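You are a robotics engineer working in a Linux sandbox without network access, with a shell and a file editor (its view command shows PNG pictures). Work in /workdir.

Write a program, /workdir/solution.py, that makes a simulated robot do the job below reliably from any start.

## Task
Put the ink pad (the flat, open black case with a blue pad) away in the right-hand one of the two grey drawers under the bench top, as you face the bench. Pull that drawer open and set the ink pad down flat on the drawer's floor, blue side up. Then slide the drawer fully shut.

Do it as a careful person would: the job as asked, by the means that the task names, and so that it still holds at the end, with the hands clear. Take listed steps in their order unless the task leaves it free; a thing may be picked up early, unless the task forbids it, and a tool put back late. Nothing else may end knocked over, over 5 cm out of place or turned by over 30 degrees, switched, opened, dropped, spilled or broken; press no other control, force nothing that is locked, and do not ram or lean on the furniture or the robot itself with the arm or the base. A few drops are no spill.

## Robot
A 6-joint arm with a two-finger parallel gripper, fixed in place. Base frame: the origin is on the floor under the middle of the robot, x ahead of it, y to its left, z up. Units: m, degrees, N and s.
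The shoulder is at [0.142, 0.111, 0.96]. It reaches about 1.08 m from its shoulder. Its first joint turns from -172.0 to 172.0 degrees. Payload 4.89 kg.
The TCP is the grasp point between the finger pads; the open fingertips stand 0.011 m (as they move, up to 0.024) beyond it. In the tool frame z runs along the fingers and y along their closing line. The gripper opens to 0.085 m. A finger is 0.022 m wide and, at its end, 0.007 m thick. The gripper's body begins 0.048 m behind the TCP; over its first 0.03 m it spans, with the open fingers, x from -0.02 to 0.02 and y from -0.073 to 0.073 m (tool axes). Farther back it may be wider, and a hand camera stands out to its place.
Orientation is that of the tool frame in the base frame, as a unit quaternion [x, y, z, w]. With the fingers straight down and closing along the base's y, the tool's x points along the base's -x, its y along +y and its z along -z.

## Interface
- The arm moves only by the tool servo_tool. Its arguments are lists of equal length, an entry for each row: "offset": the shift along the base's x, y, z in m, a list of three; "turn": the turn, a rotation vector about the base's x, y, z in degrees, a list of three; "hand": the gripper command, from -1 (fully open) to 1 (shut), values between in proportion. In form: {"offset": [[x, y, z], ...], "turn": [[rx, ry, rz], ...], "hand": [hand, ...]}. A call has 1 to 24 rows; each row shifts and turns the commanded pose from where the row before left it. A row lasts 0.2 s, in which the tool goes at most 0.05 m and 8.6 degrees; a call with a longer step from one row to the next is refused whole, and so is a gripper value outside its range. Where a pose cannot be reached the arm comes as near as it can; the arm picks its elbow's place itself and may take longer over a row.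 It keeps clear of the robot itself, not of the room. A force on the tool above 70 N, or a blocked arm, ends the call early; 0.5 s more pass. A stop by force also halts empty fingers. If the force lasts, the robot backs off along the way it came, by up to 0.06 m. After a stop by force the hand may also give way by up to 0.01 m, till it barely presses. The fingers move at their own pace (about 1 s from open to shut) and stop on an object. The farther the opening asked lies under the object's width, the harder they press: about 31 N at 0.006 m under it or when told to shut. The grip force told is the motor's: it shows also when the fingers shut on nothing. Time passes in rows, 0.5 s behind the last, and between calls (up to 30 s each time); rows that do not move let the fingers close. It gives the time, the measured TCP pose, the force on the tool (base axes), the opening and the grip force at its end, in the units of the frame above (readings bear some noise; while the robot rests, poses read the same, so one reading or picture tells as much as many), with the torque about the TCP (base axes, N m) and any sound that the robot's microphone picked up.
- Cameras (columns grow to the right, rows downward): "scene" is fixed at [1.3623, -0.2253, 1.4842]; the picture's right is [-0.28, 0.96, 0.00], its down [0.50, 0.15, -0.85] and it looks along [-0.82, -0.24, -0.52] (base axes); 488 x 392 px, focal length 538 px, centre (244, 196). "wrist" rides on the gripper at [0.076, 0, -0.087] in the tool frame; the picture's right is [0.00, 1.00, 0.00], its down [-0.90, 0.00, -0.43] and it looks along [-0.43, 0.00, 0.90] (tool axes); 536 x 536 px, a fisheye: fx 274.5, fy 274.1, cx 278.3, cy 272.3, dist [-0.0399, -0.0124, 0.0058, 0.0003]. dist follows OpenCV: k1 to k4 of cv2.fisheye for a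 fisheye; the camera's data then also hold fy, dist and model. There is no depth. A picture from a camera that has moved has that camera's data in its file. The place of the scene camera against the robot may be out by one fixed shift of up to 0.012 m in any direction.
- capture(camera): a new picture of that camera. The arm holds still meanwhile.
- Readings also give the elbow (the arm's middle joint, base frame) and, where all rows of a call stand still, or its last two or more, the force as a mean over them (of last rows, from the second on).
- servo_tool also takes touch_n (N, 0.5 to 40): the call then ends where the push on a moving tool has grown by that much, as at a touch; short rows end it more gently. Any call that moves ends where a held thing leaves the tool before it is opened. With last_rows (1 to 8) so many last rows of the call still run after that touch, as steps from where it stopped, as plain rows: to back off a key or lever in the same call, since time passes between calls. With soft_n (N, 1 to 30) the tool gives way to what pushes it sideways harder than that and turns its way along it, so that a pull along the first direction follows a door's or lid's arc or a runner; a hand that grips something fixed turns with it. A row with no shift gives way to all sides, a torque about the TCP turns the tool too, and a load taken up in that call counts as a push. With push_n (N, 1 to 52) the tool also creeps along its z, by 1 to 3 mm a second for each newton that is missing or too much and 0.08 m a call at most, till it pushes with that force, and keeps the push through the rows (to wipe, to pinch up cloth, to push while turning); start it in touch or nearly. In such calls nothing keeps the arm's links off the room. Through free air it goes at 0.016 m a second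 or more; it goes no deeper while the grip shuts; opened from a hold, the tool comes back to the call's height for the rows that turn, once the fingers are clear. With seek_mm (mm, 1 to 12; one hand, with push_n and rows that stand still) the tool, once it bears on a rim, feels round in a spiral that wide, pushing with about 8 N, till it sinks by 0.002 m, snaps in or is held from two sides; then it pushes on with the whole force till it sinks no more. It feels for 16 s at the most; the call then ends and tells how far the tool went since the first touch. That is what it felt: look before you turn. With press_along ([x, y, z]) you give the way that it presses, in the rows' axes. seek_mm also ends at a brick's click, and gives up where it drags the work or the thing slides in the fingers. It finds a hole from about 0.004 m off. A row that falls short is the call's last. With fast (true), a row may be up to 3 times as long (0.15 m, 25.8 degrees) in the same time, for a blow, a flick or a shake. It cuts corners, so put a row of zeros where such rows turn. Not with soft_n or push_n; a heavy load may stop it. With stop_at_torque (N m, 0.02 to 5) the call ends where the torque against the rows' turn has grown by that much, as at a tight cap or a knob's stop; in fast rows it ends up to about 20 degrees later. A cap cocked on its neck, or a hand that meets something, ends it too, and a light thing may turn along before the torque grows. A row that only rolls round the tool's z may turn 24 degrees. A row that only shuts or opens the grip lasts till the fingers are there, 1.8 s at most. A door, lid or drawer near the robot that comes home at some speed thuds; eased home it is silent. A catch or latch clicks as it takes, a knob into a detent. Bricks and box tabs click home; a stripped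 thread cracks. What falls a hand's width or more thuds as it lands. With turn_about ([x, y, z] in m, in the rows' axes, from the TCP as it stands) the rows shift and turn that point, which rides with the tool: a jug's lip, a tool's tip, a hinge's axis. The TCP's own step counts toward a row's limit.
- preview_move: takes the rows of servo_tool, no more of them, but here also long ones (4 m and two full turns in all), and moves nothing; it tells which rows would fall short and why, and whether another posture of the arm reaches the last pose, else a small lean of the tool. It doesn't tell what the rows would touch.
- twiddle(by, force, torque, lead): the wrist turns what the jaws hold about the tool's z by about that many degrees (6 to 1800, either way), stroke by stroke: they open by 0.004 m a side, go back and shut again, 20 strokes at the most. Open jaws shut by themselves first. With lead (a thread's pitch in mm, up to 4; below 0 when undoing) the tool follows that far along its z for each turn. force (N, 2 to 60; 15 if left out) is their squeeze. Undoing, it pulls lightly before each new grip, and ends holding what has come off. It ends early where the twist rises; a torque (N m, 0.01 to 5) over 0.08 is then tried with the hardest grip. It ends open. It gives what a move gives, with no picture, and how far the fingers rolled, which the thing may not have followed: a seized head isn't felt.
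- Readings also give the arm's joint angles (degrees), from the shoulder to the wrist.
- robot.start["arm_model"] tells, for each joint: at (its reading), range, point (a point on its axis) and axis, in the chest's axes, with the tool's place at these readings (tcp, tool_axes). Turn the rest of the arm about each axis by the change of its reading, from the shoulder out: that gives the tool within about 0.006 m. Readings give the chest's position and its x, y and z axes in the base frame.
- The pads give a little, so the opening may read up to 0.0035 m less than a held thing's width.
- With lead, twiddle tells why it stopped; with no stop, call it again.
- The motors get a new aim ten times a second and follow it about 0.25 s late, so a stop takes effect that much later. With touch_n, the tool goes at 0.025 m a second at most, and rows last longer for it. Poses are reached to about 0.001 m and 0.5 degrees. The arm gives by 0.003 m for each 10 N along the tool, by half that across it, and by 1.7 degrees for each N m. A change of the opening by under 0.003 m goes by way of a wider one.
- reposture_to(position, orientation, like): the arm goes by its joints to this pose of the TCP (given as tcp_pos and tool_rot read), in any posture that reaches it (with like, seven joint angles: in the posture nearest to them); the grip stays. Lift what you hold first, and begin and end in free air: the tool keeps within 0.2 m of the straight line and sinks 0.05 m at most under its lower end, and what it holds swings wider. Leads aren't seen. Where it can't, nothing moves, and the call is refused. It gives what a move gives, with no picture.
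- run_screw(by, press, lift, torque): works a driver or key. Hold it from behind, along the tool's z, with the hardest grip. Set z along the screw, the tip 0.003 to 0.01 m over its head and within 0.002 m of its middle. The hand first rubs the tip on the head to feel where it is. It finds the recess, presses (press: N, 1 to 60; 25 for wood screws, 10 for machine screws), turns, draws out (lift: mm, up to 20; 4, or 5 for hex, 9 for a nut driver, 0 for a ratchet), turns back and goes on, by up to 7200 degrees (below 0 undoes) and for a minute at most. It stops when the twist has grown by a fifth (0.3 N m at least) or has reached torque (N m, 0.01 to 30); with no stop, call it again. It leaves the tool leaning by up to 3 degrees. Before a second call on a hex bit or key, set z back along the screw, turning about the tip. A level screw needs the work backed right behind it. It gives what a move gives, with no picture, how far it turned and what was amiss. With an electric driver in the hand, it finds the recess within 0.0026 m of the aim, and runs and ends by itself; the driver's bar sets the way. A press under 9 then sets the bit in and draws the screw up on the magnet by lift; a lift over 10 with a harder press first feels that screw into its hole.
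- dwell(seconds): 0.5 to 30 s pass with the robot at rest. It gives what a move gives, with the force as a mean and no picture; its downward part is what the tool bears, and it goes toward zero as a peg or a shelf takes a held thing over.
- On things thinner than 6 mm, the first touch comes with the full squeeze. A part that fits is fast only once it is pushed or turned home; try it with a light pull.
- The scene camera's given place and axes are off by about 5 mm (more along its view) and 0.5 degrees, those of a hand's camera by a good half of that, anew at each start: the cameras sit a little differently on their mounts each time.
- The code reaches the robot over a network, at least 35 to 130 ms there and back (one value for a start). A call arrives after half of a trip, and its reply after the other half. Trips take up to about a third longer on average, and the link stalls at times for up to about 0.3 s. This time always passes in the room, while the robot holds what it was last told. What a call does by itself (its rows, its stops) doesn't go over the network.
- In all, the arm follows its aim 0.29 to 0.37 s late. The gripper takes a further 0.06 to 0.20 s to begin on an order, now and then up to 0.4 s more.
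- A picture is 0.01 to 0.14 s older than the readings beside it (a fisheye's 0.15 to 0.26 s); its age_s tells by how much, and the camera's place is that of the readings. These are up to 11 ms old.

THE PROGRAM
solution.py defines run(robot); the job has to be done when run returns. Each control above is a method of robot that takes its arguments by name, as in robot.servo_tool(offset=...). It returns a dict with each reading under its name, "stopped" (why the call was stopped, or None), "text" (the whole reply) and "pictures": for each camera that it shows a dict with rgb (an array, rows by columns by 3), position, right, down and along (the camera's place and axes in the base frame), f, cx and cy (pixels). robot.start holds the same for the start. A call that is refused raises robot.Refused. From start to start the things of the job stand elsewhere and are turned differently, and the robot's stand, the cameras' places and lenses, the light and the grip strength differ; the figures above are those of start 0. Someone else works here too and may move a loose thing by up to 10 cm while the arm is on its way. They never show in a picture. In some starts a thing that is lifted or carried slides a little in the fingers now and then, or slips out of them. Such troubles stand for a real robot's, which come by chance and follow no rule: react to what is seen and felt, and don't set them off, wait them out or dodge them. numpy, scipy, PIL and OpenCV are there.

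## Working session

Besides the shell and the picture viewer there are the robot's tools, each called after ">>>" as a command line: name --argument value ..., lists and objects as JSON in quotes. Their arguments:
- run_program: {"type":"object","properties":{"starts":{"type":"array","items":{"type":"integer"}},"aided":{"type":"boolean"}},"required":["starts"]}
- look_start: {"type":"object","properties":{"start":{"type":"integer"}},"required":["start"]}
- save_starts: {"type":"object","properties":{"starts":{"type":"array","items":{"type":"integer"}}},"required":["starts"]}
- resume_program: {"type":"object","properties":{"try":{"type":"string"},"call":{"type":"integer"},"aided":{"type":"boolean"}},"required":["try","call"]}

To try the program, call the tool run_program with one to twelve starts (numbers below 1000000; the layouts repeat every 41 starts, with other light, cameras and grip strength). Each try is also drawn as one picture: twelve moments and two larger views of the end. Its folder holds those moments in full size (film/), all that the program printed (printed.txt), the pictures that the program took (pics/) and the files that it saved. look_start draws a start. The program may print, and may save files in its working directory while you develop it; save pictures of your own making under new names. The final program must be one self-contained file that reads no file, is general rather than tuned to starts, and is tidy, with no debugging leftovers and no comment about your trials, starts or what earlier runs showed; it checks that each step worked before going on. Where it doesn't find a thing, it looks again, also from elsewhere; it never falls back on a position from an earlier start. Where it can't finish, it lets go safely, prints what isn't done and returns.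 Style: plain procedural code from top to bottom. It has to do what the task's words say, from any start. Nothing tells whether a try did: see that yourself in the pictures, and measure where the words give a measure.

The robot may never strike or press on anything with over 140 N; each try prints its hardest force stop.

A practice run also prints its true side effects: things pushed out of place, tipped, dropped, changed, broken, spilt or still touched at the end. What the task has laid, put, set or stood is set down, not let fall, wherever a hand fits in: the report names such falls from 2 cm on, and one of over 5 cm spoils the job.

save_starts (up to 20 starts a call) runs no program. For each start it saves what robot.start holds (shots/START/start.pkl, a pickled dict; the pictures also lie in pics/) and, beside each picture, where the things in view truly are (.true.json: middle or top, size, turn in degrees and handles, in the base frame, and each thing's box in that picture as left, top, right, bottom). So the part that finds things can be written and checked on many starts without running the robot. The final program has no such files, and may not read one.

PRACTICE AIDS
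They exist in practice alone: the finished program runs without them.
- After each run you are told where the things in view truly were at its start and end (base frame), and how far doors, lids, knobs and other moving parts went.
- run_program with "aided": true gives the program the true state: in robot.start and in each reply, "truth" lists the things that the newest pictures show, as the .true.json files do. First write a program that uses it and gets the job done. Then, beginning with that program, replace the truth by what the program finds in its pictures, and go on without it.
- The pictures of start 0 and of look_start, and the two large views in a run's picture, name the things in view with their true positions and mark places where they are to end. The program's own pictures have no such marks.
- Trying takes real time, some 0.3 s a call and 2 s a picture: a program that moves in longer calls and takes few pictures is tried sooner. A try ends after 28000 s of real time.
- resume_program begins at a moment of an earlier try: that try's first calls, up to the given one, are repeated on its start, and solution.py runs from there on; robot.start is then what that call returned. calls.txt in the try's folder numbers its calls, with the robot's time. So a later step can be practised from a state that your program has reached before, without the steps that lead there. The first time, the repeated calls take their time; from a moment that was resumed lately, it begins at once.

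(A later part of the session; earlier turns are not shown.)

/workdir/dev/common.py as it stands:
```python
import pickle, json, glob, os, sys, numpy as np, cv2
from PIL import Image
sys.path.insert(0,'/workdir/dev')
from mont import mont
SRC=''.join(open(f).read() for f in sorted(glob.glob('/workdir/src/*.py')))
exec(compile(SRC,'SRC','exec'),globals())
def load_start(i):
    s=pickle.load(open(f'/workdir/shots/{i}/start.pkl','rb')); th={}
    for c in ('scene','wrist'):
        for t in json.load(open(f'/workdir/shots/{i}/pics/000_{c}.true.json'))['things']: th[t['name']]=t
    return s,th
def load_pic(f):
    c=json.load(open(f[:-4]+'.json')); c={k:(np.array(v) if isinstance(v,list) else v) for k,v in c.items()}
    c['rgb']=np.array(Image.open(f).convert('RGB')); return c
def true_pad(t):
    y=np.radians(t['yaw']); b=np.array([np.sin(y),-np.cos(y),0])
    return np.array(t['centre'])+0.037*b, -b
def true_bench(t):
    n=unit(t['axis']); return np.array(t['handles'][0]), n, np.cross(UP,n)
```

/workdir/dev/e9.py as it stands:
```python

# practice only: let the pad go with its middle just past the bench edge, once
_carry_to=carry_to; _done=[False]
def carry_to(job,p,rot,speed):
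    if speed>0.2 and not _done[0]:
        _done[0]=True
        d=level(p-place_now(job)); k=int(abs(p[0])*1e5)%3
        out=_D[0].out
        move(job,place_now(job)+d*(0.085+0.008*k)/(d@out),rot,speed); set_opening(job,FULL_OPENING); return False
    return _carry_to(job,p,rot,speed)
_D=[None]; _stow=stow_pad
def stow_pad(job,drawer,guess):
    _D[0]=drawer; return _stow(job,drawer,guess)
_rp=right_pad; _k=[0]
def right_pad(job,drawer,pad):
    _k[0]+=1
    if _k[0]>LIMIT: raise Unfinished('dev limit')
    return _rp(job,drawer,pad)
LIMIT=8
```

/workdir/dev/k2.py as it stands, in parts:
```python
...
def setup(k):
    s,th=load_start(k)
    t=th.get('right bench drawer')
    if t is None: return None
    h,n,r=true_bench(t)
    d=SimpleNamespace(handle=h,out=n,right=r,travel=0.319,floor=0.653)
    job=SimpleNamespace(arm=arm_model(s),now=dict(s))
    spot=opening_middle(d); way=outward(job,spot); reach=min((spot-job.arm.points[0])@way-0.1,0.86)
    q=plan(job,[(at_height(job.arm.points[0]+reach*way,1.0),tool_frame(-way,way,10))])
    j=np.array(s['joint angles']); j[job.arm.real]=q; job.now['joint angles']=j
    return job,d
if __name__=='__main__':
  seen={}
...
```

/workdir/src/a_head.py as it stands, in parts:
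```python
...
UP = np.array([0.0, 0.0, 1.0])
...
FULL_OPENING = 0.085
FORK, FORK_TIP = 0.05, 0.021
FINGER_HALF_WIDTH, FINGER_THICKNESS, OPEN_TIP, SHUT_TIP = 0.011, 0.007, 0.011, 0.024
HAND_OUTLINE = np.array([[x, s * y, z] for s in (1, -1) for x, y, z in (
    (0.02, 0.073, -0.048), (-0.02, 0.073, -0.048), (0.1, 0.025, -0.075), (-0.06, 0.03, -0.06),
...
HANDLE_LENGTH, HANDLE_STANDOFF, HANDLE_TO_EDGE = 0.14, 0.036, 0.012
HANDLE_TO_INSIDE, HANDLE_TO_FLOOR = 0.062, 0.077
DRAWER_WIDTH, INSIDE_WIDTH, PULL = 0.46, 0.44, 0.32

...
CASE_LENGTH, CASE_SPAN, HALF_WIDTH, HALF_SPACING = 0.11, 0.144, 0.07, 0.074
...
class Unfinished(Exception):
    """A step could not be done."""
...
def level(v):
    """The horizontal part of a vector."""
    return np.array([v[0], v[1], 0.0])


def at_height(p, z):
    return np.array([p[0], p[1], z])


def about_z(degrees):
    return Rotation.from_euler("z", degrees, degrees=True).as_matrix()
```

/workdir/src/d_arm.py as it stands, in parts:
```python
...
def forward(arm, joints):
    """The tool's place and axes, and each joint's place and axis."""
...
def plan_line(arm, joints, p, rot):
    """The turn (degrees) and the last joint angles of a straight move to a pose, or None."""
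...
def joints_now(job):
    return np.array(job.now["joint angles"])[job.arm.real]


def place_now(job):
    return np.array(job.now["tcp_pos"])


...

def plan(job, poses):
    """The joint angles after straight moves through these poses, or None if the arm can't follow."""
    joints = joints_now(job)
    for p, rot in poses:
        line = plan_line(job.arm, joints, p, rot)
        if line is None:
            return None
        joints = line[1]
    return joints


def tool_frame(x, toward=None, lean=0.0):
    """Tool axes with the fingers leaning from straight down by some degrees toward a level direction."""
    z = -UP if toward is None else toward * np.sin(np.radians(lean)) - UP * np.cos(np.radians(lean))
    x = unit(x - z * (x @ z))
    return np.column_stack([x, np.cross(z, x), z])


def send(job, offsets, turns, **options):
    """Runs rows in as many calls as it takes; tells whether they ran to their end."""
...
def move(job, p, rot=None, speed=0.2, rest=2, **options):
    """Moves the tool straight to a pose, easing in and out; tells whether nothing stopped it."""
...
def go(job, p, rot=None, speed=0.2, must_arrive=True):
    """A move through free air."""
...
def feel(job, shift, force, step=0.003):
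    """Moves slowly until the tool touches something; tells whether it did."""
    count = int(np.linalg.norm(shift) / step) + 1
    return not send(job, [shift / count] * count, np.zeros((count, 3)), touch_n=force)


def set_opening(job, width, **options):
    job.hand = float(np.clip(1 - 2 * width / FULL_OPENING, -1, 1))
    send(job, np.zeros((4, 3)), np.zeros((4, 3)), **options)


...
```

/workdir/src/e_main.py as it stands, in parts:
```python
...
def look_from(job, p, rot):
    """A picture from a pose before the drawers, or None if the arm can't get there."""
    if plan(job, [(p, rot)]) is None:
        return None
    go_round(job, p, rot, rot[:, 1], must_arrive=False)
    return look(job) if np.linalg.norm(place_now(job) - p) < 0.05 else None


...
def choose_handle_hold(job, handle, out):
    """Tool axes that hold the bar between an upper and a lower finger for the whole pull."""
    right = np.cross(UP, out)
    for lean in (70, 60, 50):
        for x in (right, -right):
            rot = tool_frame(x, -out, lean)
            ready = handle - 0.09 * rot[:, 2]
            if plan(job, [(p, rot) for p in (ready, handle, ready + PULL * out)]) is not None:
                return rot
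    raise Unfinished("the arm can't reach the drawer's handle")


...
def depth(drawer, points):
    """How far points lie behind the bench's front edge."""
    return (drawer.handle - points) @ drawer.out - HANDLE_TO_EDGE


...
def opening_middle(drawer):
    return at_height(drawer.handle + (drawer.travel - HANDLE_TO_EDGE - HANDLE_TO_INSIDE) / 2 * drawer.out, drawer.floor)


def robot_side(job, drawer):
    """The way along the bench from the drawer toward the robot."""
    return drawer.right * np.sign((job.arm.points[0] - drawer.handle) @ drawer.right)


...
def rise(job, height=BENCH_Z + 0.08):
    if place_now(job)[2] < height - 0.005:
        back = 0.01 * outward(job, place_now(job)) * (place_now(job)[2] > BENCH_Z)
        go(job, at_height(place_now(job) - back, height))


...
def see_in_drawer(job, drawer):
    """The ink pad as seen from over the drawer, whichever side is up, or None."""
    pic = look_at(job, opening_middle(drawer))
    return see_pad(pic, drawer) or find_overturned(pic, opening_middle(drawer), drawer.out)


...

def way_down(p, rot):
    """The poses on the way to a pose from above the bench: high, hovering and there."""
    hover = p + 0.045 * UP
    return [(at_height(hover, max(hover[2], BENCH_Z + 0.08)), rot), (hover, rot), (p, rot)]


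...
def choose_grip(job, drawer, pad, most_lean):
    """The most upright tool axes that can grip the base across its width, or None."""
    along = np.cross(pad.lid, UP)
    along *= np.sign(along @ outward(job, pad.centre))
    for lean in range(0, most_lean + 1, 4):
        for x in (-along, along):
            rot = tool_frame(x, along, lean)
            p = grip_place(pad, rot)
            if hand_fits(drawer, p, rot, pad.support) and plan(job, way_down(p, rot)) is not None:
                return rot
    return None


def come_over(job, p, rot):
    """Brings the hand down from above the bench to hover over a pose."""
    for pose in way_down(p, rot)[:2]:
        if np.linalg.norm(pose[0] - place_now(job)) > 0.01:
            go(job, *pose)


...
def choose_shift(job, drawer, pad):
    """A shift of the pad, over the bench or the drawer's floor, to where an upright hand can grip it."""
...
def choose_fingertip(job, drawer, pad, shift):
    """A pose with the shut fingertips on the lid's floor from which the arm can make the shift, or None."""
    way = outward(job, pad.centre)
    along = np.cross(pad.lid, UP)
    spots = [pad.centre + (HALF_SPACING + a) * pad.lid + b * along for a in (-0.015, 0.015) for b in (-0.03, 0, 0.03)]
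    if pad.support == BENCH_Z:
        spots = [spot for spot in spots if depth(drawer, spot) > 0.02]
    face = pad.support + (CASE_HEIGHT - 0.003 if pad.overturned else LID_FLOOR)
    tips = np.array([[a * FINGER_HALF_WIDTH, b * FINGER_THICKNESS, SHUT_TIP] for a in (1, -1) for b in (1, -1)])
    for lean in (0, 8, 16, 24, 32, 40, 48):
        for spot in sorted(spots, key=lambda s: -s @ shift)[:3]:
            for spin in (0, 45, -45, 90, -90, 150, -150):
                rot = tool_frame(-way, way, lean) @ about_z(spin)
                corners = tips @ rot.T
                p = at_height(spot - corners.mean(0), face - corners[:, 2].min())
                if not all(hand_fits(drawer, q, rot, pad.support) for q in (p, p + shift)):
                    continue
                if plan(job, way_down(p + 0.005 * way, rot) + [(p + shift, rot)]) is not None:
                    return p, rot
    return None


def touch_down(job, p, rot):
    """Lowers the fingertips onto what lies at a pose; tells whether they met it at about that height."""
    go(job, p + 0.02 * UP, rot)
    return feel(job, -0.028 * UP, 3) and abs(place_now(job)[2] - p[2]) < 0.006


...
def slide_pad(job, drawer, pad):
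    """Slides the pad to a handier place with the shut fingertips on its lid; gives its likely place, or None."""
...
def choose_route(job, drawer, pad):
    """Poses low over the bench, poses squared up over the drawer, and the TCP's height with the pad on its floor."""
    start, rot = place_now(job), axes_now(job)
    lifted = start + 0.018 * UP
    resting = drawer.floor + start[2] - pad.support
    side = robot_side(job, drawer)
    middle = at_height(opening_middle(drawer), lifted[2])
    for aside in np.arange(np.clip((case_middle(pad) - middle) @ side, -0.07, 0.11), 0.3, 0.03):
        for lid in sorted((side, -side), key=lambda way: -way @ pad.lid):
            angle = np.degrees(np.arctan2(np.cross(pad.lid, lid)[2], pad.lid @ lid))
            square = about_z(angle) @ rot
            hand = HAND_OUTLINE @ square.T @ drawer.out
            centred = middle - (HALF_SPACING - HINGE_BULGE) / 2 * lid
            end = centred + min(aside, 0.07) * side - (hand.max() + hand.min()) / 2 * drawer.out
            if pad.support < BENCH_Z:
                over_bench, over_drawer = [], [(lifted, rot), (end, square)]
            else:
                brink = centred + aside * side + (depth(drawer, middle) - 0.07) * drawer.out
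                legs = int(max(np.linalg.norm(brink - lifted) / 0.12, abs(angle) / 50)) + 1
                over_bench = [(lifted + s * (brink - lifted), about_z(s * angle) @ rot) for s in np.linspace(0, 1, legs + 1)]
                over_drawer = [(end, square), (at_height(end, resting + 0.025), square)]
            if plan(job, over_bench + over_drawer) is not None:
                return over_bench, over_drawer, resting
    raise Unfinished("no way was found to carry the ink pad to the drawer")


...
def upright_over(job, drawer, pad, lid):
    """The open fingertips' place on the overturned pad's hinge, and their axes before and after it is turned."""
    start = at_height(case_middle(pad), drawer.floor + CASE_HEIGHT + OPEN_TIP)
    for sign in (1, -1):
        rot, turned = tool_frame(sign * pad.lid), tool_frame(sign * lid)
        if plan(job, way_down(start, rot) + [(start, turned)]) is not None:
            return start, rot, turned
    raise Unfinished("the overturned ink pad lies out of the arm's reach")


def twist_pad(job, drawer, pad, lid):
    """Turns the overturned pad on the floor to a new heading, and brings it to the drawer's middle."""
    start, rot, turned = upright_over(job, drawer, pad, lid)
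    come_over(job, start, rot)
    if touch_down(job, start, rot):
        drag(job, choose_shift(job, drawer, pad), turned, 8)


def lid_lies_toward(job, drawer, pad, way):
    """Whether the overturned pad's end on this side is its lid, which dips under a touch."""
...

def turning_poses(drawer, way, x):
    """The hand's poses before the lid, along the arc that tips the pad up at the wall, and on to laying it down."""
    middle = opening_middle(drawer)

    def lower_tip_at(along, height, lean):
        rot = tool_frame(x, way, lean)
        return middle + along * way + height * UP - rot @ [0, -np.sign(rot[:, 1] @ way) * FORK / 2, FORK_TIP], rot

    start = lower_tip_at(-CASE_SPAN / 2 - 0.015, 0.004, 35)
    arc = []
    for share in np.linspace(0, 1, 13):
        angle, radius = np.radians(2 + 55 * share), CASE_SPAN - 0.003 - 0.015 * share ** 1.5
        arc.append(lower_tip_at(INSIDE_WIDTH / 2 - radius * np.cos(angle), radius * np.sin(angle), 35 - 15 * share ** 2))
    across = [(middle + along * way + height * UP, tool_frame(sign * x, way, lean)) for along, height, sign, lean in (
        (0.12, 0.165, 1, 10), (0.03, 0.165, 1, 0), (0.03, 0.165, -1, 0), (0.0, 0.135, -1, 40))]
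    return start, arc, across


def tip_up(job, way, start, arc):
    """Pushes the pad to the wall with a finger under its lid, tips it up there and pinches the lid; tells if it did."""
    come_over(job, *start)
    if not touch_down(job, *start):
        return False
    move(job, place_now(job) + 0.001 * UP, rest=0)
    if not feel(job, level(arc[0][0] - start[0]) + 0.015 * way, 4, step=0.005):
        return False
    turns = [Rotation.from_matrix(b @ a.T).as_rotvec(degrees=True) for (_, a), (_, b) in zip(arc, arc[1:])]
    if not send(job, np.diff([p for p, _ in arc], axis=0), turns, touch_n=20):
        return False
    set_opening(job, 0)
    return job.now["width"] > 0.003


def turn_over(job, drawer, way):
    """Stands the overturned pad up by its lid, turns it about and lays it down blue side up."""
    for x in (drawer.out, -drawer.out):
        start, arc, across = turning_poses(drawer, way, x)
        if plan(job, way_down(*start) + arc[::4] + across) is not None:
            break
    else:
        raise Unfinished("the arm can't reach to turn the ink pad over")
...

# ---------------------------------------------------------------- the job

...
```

View /workdir/dev/v.png

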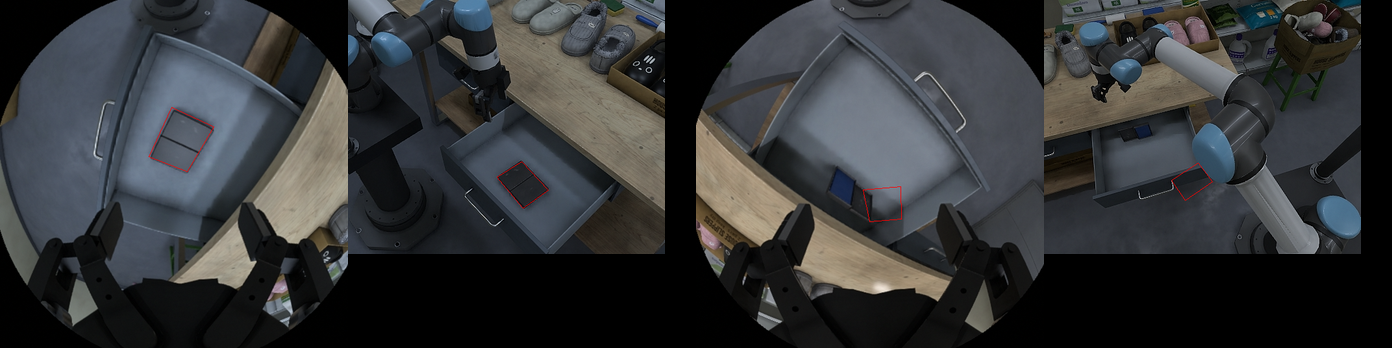

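```bash
cd /workdir && grep -m1 "forearm le" runs/025_start115/trace.txt | cut -c140-420; python3 - <<'EOF'
import sys; sys.path.insert(0,'/workdir/dev')
from k2 import *
job,d=setup(33)
P,A=forward(job.arm,np.array([-74,47,129,211,99,-77.]))[2:]
print(np.round(P[2:],3), np.round(depth(d,P[2:]),3))
def clear(d,P):
    pts=np.array([P[3],P[4],0.75*P[3]+0.25*P[2],0.5*P[3]+0.5*P[2]])
    b=np.hypot(np.minimum(depth(d,pts),0),np.maximum(pts[:,2]-0.85,0)).min()
    f=np.hypot(np.maximum(abs(depth(d,pts)+0.283)-0.012,0),np.maximum(pts[:,2]-0.80,0)).min()
    return b,f
for k in (0,1,3,4,5,7,8,11,12,13,26,33,34,36,37,38):
    job,d=setup(k); side=robot_side(job,d); r=''
    for way in (-side,side):
        for x in (d.out,-d.out):
            start,arc,across=turning_poses(d,way,x)
            end=(across[-1][0]-0.055*way-0.09*UP,across[-1][1])
            poses=way_down(*start)+arc[::4]+across+[end]
            if plan(job,poses) is None: continue
            C=np.array([clear(d,forward(job.arm,plan(job,poses[:i+1]))[2]) for i in range(len(poses))])
            r+=f" bench {C[:,0].min():.3f}@{C[:,0].argmin()} front {C[:,1].min():.3f}@{C[:,1].argmin()} |"; break
        else: r+=' none |'
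    print(k,r)
EOF
```

```text
was blocked (forearm on something  {'the forearm leant on something, up to 72 N': '', 'hardest press of base, trunk or arm so far': '71 N', 'stops so far': 1}
[[ 0.152 -0.297  1.25 ]
 [ 0.16  -0.323  0.859]
 [ 0.282 -0.288  0.859]
 [ 0.305 -0.426  0.835]] [-0.283 -0.275 -0.153 -0.13 ]
0  bench 0.147@3 front 0.073@11 | none |
1  bench 0.131@3 front 0.071@11 | none |
3  bench 0.121@3 front 0.072@11 | none |
4  bench 0.140@3 front 0.072@11 | none |
5  bench 0.129@3 front 0.071@11 | none |
7  bench 0.138@3 front 0.072@11 | none |
8  bench 0.141@3 front 0.072@11 | bench 0.127@2 front 0.146@3 |
11  bench 0.151@3 front 0.074@11 | bench 0.133@2 front 0.142@3 |
12  bench 0.133@3 front 0.072@11 | bench 0.123@2 front 0.149@3 |
13  bench 0.144@3 front 0.073@11 | bench 0.128@2 front 0.145@3 |
26  bench 0.133@3 front 0.072@11 | none |
33  bench 0.150@3 front 0.020@11 | bench 0.173@2 front 0.144@2 |
34  bench 0.182@3 front 0.078@3 | bench 0.151@2 front 0.130@3 |
36  bench 0.131@3 front 0.071@11 | none |
37  bench 0.138@3 front 0.071@11 | none |
38  bench 0.153@3 front 0.075@11 | bench 0.132@2 front 0.142@3 |
```

```bash
cd /workdir && python3 - <<'EOF'
s=open('src/d_arm.py').read()
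a=s.index('def plan(job'); b=s.index('def tool_frame')
s=s[:a]+'''def reaches(job, poses, is_clear=lambda wrist: True):
    """Whether the arm can move straight through these poses, with its wrist joints in the clear at each."""
    joints = joints_now(job)
    for p, rot in poses:
        line = plan_line(job.arm, joints, p, rot)
        if line is None or not is_clear(forward(job.arm, line[1])[2][3:5]):
            return False
        joints = line[1]
    return True


'''+s[b:]
open('src/d_arm.py','w').write(s)
s=open('src/e_main.py').read()
s=s.replace("if plan(job, [(p, rot)]) is None:","if not reaches(job, [(p, rot)]):")
s=s.replace("if plan(job, [(p, rot) for p in (ready, handle, ready + PULL * out)]) is not None:","if reaches(job, [(p, rot) for p in (ready, handle, ready + PULL * out)]):")
s=s.replace("and plan(job, way_down(p, rot)) is not None:","and arm_fits(job, drawer, way_down(p, rot)):")
s=s.replace("if plan(job, way_down(p + 0.005 * way, rot) + [(p + shift, rot)]) is not None:","if arm_fits(job, drawer, way_down(p + 0.005 * way, rot) + [(p + shift, rot)]):")
s=s.replace("if plan(job, over_bench + over_drawer) is not None:","if arm_fits(job, drawer, over_bench + over_drawer):")
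s=s.replace("if plan(job, way_down(start, rot) + [(start, turned)]) is not None:","if arm_fits(job, drawer, way_down(start, rot) + [(start, turned)]):")
s=s.replace('''def way_down(p, rot):''','''def arm_fits(job, drawer, poses):
    """Whether the arm can follow these poses with its wrist clear of the open drawer's walls and front."""
    def is_clear(wrist):
        beside = depth(drawer, wrist) + drawer.travel - HANDLE_STANDOFF
        above = wrist[:, 2] - drawer.floor - FRONT_HEIGHT
        return above.min() > WRIST_RADIUS / 2 and np.hypot(beside, above).min() > WRIST_RADIUS

    return reaches(job, poses, is_clear)


def way_down(p, rot):''')
a=s.index('def turning_poses'); b=s.index('# ---------------------------------------------------------------- the job')
s=s[:a]+'''def turning_poses(drawer, way, x):
    """The hand's poses before the lid, along the arc that tips the pad up at a wall, and on to laying it down."""
    middle = opening_middle(drawer)

    def lower_tip_at(along, height, lean):
        rot = tool_frame(x, way, lean)
        tip = rot @ [0, -np.sign(rot[:, 1] @ way) * FORK / 2, FORK_TIP]
        return middle + along * way + height * UP - tip, rot

    arc = []
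    for share in np.linspace(0, 1, 13):
        angle, radius = np.radians(2 + 55 * share), CASE_SPAN - 0.003 - 0.015 * share ** 1.5
        along = INSIDE_WIDTH / 2 - radius * np.cos(angle)
        arc.append(lower_tip_at(along, radius * np.sin(angle), 33 - 13 * share ** 2))
    stops = ((0.12, 0.165, x, 10), (0.03, 0.165, x, 0), (0.03, 0.165, -x, 0), (0.0, 0.145, -x, 33))
    across = [(middle + along * way + height * UP, tool_frame(facing, way, lean))
              for along, height, facing, lean in stops]
    return SimpleNamespace(way=way, start=lower_tip_at(-CASE_SPAN / 2 - 0.015, 0.004, 33), arc=arc, across=across)


def choose_turning(job, drawer):
    """Poses for turning the pad over at one of the side walls."""
    for way in (-robot_side(job, drawer), robot_side(job, drawer)):
        for x in (drawer.out, -drawer.out):
            turning = turning_poses(drawer, way, x)
            if arm_fits(job, drawer, way_down(*turning.start) + turning.arc[::4] + turning.across):
                return turning
    raise Unfinished("the arm can't reach to turn the ink pad over")


def tip_up(job, turning):
    """Pushes the pad to the wall with a finger under its lid, tips it up and pinches the lid; tells if it did."""
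    set_opening(job, FORK)
    come_over(job, *turning.start)
    if not touch_down(job, *turning.start):
        return False
    move(job, place_now(job) + 0.001 * UP, rest=0)
    places, axes = zip(*turning.arc)
    if not feel(job, level(places[0] - turning.start[0]) + 0.015 * turning.way, 4, step=0.005):
        return False
    turns = [Rotation.from_matrix(b @ a.T).as_rotvec(degrees=True) for a, b in zip(axes, axes[1:])]
    if not send(job, np.diff(places, axis=0), turns, touch_n=20):
        return False
    set_opening(job, 0)
    return job.now["width"] > 0.003


def turn_over(job, turning):
    """Stands the overturned pad up, turns it about and lets it down blue side up on the lower finger."""
    print("The ink pad lies blue side down in the drawer and is turned over.")
    if tip_up(job, turning) and all(move(job, p, rot, 0.1, rest=0) for p, rot in turning.across):
        feel(job, -0.05 * UP, 2)
        set_opening(job, FORK)
        feel(job, -0.07 * turning.way - 0.07 * UP, 3, step=0.005)
    else:
        set_opening(job, FORK)
    go(job, place_now(job) - 0.015 * turning.way + 0.03 * UP, speed=0.1)
    rise(job)
    set_opening(job, FULL_OPENING)


def right_pad(job, drawer, pad):
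    """The next step toward getting the overturned pad blue side up: centring, squaring, turning over."""
    turning = choose_turning(job, drawer)
    square = turning.way * np.sign(pad.lid @ turning.way)
    off_centre = np.linalg.norm(choose_shift(job, drawer, pad))
    if off_centre > 0.025:
        if slide_pad(job, drawer, pad) is None:
            raise Unfinished("the overturned ink pad lies out of the hand's reach")
    elif off_centre > 0.012 or pad.lid @ square < 0.99:
        twist_pad(job, drawer, pad, square)
    elif lid_lies_toward(job, drawer, pad, turning.way):
        twist_pad(job, drawer, pad, -square)
    else:
        turn_over(job, turning)


'''+s[b:]
open('src/e_main.py','w').write(s)
s=open('src/a_head.py').read()
s=s.replace("FORK, FORK_TIP = 0.05, 0.021\n","FORK, FORK_TIP = 0.05, 0.021\nWRIST_RADIUS = 0.072\n")
s=s.replace("DRAWER_WIDTH, INSIDE_WIDTH, PULL = 0.46, 0.44, 0.32","DRAWER_WIDTH, INSIDE_WIDTH, FRONT_HEIGHT, PULL = 0.46, 0.44, 0.147, 0.32")
open('src/a_head.py','w').write(s)
s=open('dev/k2.py').read()
s=s.replace("q=plan(job,[(at_height(job.arm.points[0]+reach*way,1.0),tool_frame(-way,way,10))])","q=plan_line(job.arm,joints_now(job),at_height(job.arm.points[0]+reach*way,1.0),tool_frame(-way,way,10))[1]")
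open('dev/k2.py','w').write(s[:s.index("if __name__")])
s=open('dev/e9.py').read().replace("_D[0]=drawer; return","_D[0]=drawer; see_in_drawer(job,drawer); return")
open('dev/e9.py','w').write(s)
EOF
grep -n "plan(" src/*.py; python3 - <<'EOF'
import sys; sys.path.insert(0,'/workdir/dev')
from k2 import *
rng=np.random.default_rng(0)
for k in (0,1,3,4,5,7,8,11,12,13,26,33,34,36,37,38):
    job,d=setup(k); side=robot_side(job,d)
    t=choose_turning(job,d); bad=[]
    for i in range(25):
        lid=about_z(rng.uniform(-90,90))@d.out
        c=opening_middle(d)+rng.uniform(-0.15,0.06)*d.out+rng.uniform(-0.14,0.14)*d.right
        pad=SimpleNamespace(centre=c-0.037*lid,lid=lid,support=0.653,overturned=True)
        if choose_fingertip(job,d,pad,choose_shift(job,d,pad)) is None: bad.append(round(float(depth(d,c)),3))
    print(k,'far' if t.way@side<0 else 'near',bad)
EOF
dev/b.sh dev/e9.py
```

```text
0 far [0.008, -0.016, -0.026, -0.185]
1 far [-0.009, -0.191, -0.032, -0.176]
3 far [-0.011, -0.19, -0.025, -0.003, 0.014, -0.003, 0.001]
4 far [-0.004]
5 far [-0.02, -0.173, -0.019, 0.013, -0.193, 0.0, -0.025]
7 far [-0.002, -0.003, -0.027, 0.014]
8 far [-0.025, -0.173, 0.013]
11 far [-0.026, -0.025, -0.02, -0.001, -0.031]
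12 far [-0.013, -0.019, -0.181, -0.009, 0.001, -0.012, -0.187, 0.009]
13 far [-0.003, -0.021, -0.012, -0.192]
26 far [-0.013, -0.003, -0.026, -0.008, 0.013, -0.194, -0.0]
33 near [-0.012, -0.025, 0.006, 0.015]
34 far [-0.021, 0.01, -0.035, -0.007, -0.001, -0.01]
36 far [0.013, -0.008, -0.004, -0.008]
37 far [0.011, -0.03, -0.016, -0.005, -0.015, -0.027]
38 far [0.013, -0.012, -0.019, -0.002, -0.017]
```

```bash
cd /workdir && ls dev src && wc -l src/*.py && cat src/a_head.py src/b_cam.py src/d_arm.py
```

```text
dev:
acc.py
b.sh
c1.py
common.py
e1.py
e10.py
e2.py
e3.py
e4.py
e5.py
e6.py
e7.py
e8.py
e9.py
f1.py
geo.py
k1.py
k2.py
kin.py
lib0.py
m1.py
m2.py
m3.py
m_scene_0.png
m_scene_12.png
m_scene_24.png
m_scene_36.png
m_wrist_0.png
m_wrist_12.png
m_wrist_24.png
m_wrist_36.png
mont.py
o1.py
o2.py
o3.py
src_v1
sum.py
sum2.py
t1.py
t2.py
t3.py
t4.py
t5.py
tab.py
tr.py
trace.py
v.png
v1.py
w1.py

src:
a_head.py
b_cam.py
c_see.py
d_arm.py
e_main.py
   52 src/a_head.py
   67 src/b_cam.py
  204 src/c_see.py
  171 src/d_arm.py
  624 src/e_main.py
 1118 total
"""Put the ink pad away in the right-hand bench drawer and shut the drawer."""
from types import SimpleNamespace

import cv2
import numpy as np
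from scipy import ndimage
from scipy.spatial.transform import Rotation

UP = np.array([0.0, 0.0, 1.0])

# The robot (m, s). HAND_OUTLINE bounds the knuckles, camera, plug and wrist, in tool axes.
ROW_TIME = 0.2
FULL_OPENING = 0.085
FORK, FORK_TIP = 0.05, 0.021
WRIST_RADIUS = 0.072
FINGER_HALF_WIDTH, FINGER_THICKNESS, OPEN_TIP, SHUT_TIP = 0.011, 0.007, 0.011, 0.024
HAND_OUTLINE = np.array([[x, s * y, z] for s in (1, -1) for x, y, z in (
    (0.02, 0.073, -0.048), (-0.02, 0.073, -0.048), (0.1, 0.025, -0.075), (-0.06, 0.03, -0.06),
    (0.045, 0.045, -0.14), (-0.045, 0.045, -0.14), (0.045, 0.045, -0.2), (-0.045, 0.045, -0.2))])

# The bench and its drawers (m). FREE_DEPTH is the clear strip of the top along its front edge.
BENCH_Z, FREE_DEPTH = 0.85, 0.27
HANDLE_LENGTH, HANDLE_STANDOFF, HANDLE_TO_EDGE = 0.14, 0.036, 0.012
HANDLE_TO_INSIDE, HANDLE_TO_FLOOR = 0.062, 0.077
DRAWER_WIDTH, INSIDE_WIDTH, FRONT_HEIGHT, PULL = 0.46, 0.44, 0.147, 0.32

# The ink pad (m). Its two halves lie side by side, joined along their long sides.
BLUE_LENGTH, BLUE_WIDTH, BLUE_HEIGHT = 0.102, 0.063, 0.0145
CASE_LENGTH, CASE_SPAN, HALF_WIDTH, HALF_SPACING = 0.11, 0.144, 0.07, 0.074
CASE_HEIGHT, LID_FLOOR, HINGE_BULGE = 0.016, 0.004, 0.004


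class Unfinished(Exception):
    """A step could not be done."""


def unit(v):
    return np.asarray(v, float) / np.linalg.norm(v)


def level(v):
    """The horizontal part of a vector."""
    return np.array([v[0], v[1], 0.0])


def at_height(p, z):
    return np.array([p[0], p[1], z])


def about_z(degrees):
    return Rotation.from_euler("z", degrees, degrees=True).as_matrix()


# ---------------------------------------------------------------- cameras

def camera_axes(pic):
    return np.array([pic["right"], pic["down"], pic["along"]], float)


def fisheye_gain(pic, angle):
    k = pic["dist"]
    a = angle ** 2
    return 1 + a * (k[0] + a * (k[1] + a * (k[2] + a * k[3])))


def project(pic, points):
    """Pixels of points in the base frame."""
    q = (np.asarray(points, float) - pic["position"]) @ camera_axes(pic).T
    if "dist" in pic:
        r = np.hypot(q[..., 0], q[..., 1]) + 1e-12
        angle = np.minimum(np.arctan2(r, q[..., 2]), 1.6)
        scale = angle * fisheye_gain(pic, angle) / r
    else:
        scale = 1 / np.maximum(q[..., 2], 1e-3)
    return np.stack([pic["cx"] + pic["f"] * scale * q[..., 0],
                     pic["cy"] + pic.get("fy", pic["f"]) * scale * q[..., 1]], -1)


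def rays(pic, pixels):
    """Lines of sight of pixels, in the base frame."""
    pixels = np.asarray(pixels, float)
    x = (pixels[..., 0] - pic["cx"]) / pic["f"]
    y = (pixels[..., 1] - pic["cy"]) / pic.get("fy", pic["f"])
    z = np.ones_like(x)
    if "dist" in pic:
        r = np.hypot(x, y) + 1e-9
        angle = r
        for _ in range(10):
            angle = r / fisheye_gain(pic, angle)
        z = r / np.tan(angle)
    v = np.stack([x, y, z], -1)
    return v / np.linalg.norm(v, axis=-1, keepdims=True) @ camera_axes(pic)


def onto_level(pic, pixels, z):
    """Where the lines of sight of pixels meet the level plane at height z."""
    v = rays(pic, pixels)
    return pic["position"] + v * ((z - pic["position"][2]) / np.minimum(v[..., 2:], -1e-3))


def in_view(pic, points):
    uv = project(pic, points)
    rows, cols = pic["rgb"].shape[:2]
    inside = (uv > 1).all(-1) & (uv[..., 0] < cols - 2) & (uv[..., 1] < rows - 2)
    if "dist" in pic:
        inside &= np.hypot(uv[..., 0] - pic["cx"], uv[..., 1] - pic["cy"]) < 0.98 * pic["f"]
    return inside


def colours(pic, points):
    """The picture's colours at a two-dimensional array of points."""
    uv = project(pic, points).astype(np.float32)
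    return cv2.remap(pic["rgb"].astype(np.float32), uv[..., 0], uv[..., 1], cv2.INTER_LINEAR)


def lattice(origin, u, us, v, vs):
    """Points origin + a u + b v, with a row for each b and a column for each a."""
    return origin + np.asarray(us)[None, :, None] * u + np.asarray(vs)[:, None, None] * v


# ---------------------------------------------------------------- the arm

def arm_model(start):
    """The arm's six joints in the base frame, with limits that keep a margin."""
    model = start["arm_model"]
    axes, chest = np.array(start["chest axes"]), np.array(start["chest position"])
    real = np.linalg.norm(model["axis"], axis=1) > 0.5
    ranges = np.array(model["range"])[real]
    return SimpleNamespace(
        real=real, at=np.array(model["at"])[real],
        low=ranges[:, 0] + [4, 4, 12, 4, 4, 4], high=ranges[:, 1] - 4,
        points=np.array(model["point"])[real] @ axes + chest,
        axes=np.array([unit(a) for a in np.array(model["axis"])[real] @ axes]),
        tcp=np.array(model["tcp"]) @ axes + chest, tool=(np.array(model["tool_axes"]) @ axes).T)


def forward(arm, joints):
    """The tool's place and axes, and each joint's place and axis."""
    turns = Rotation.from_rotvec(arm.axes * np.radians(joints - arm.at)[:, None]).as_matrix()
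    rot, shift, points, axes = np.eye(3), np.zeros(3), [], []
    for point, axis, turn in zip(arm.points, arm.axes, turns):
        points.append(rot @ point + shift)
        axes.append(rot @ axis)
        shift = shift + rot @ (point - turn @ point)
        rot = rot @ turn
    return rot @ arm.tcp + shift, rot @ arm.tool, np.array(points), np.array(axes)


def inverse(arm, joints, p, rot):
    """Joint angles near the given ones that reach a pose, or None."""
    for _ in range(25):
        q, have, points, axes = forward(arm, joints)
        error = np.r_[p - q, 0.3 * Rotation.from_matrix(rot @ have.T).as_rotvec()]
        if np.linalg.norm(error) < 5e-4:
            return joints
        jac = np.vstack([np.cross(axes, q - points).T, 0.3 * axes.T])
        step = np.degrees(jac.T @ np.linalg.solve(jac @ jac.T + 1e-4 * np.eye(6), error))
        joints = np.clip(joints + step * min(1, 15 / abs(step).max()), arm.low, arm.high)
    return None


def plan_line(arm, joints, p, rot):
    """The turn (degrees) and the last joint angles of a straight move to a pose, or None."""
    p0, rot0 = forward(arm, joints)[:2]
    short = Rotation.from_matrix(rot @ rot0.T).as_rotvec(degrees=True)
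    angle = np.linalg.norm(short)
    turns = [short]
    if angle > 5 and abs(short[2]) > 0.85 * angle:
        turns.append(short * (1 - 360 / angle))
    for turn in turns:
        count = int(max(np.linalg.norm(p - p0) / 0.06, np.linalg.norm(turn) / 15)) + 1
        q = joints
        for s in np.arange(1, count + 1) / count:
            q = inverse(arm, q, p0 + s * (p - p0), Rotation.from_rotvec(s * turn, degrees=True).as_matrix() @ rot0)
            if q is None:
                break
        else:
            return turn, q
    return None


def joints_now(job):
    return np.array(job.now["joint angles"])[job.arm.real]


def place_now(job):
    return np.array(job.now["tcp_pos"])


def axes_now(job):
    return Rotation.from_quat(job.now["tool_rot"]).as_matrix()


def reaches(job, poses, is_clear=lambda wrist: True):
    """Whether the arm can move straight through these poses, with its wrist joints in the clear at each."""
    joints = joints_now(job)
    for p, rot in poses:
        line = plan_line(job.arm, joints, p, rot)
        if line is None or not is_clear(forward(job.arm, line[1])[2][3:5]):
            return False
        joints = line[1]
    return True


def tool_frame(x, toward=None, lean=0.0):
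    """Tool axes with the fingers leaning from straight down by some degrees toward a level direction."""
    z = -UP if toward is None else toward * np.sin(np.radians(lean)) - UP * np.cos(np.radians(lean))
    x = unit(x - z * (x @ z))
    return np.column_stack([x, np.cross(z, x), z])


def send(job, offsets, turns, **options):
    """Runs rows in as many calls as it takes; tells whether they ran to their end."""
    for k in range(0, len(offsets), 24):
        rows = np.asarray(offsets[k:k + 24], float).tolist()
        job.now = job.robot.servo_tool(offset=rows, turn=np.asarray(turns[k:k + 24], float).tolist(),
                                       hand=[job.hand] * len(rows), **options)
        if job.now["stopped"]:
            return False
    return True


def move(job, p, rot=None, speed=0.2, rest=2, **options):
    """Moves the tool straight to a pose, easing in and out; tells whether nothing stopped it."""
    shift = p - place_now(job)
    turn = np.zeros(3)
    if rot is not None:
        line = plan_line(job.arm, joints_now(job), p, rot)
        turn = Rotation.from_matrix(rot @ axes_now(job).T).as_rotvec(degrees=True)
        if line is not None and np.linalg.norm(line[0] - turn) > 180:
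            turn *= 1 - 360 / np.linalg.norm(turn)
    rows = max(np.linalg.norm(shift) / (ROW_TIME * speed), np.linalg.norm(turn) / 8)
    count = int(rows) + 3
    shares = np.minimum(1, np.minimum(np.arange(1, count + 1), np.arange(count, 0, -1)) / 2)
    shares = np.r_[shares / shares.sum(), np.zeros(rest)][:, None]
    return send(job, shares * shift, shares * turn, **options)


def lost_hold(job):
    """Whether the last move ended because a held thing left the fingers."""
    return "left the tool" in (job.now["stopped"] or "")


def go(job, p, rot=None, speed=0.2, must_arrive=True):
    """A move through free air."""
    for _ in range(3):
        ended = move(job, p, rot, speed)
        if not ended and not lost_hold(job):
            raise Unfinished("the hand met something on its way")
        if ended and (np.linalg.norm(place_now(job) - p) < 0.01 or not must_arrive):
            return
    raise Unfinished("the arm can't reach a place that it needs")


def go_round(job, p, rot, free_line, must_arrive=True):
    """A move through free air that swings out along a free line if the robot's own stand is in the way."""
    here, axes = place_now(job), axes_now(job)
    away = free_line * np.sign((p - job.arm.points[0]) @ free_line)
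    turn = Rotation.from_matrix(rot @ axes.T).as_rotvec(degrees=True).tolist()
    for swing in (0.0, 0.12, 0.2):
        offsets = np.array([swing * away, p - here, -swing * away]).tolist()
        verdict = job.robot.preview_move(offset=offsets, turn=[[0, 0, 0], turn, [0, 0, 0]], hand=[job.hand] * 3)
        if "would fall short" not in verdict:
            if swing:
                go(job, here + swing * away, axes)
                go(job, p + swing * away, rot)
            break
    go(job, p, rot, must_arrive=must_arrive)


def feel(job, shift, force, step=0.003):
    """Moves slowly until the tool touches something; tells whether it did."""
    count = int(np.linalg.norm(shift) / step) + 1
    return not send(job, [shift / count] * count, np.zeros((count, 3)), touch_n=force)


def set_opening(job, width, **options):
    job.hand = float(np.clip(1 - 2 * width / FULL_OPENING, -1, 1))
    send(job, np.zeros((4, 3)), np.zeros((4, 3)), **options)


def look(job, camera="wrist"):
    """A new picture. The hand camera's place is corrected by where it sees the open fingers."""
    pic = dict(job.robot.capture(camera=camera)["pictures"][camera])
    if camera == "wrist":
        if job.camera_shift is None and job.hand == -1:
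            job.camera_shift = camera_error(pic, place_now(job), axes_now(job), job.now["width"])
        if job.camera_shift is not None:
            pic["position"] = pic["position"] + job.camera_shift @ camera_axes(pic)
    return pic
```

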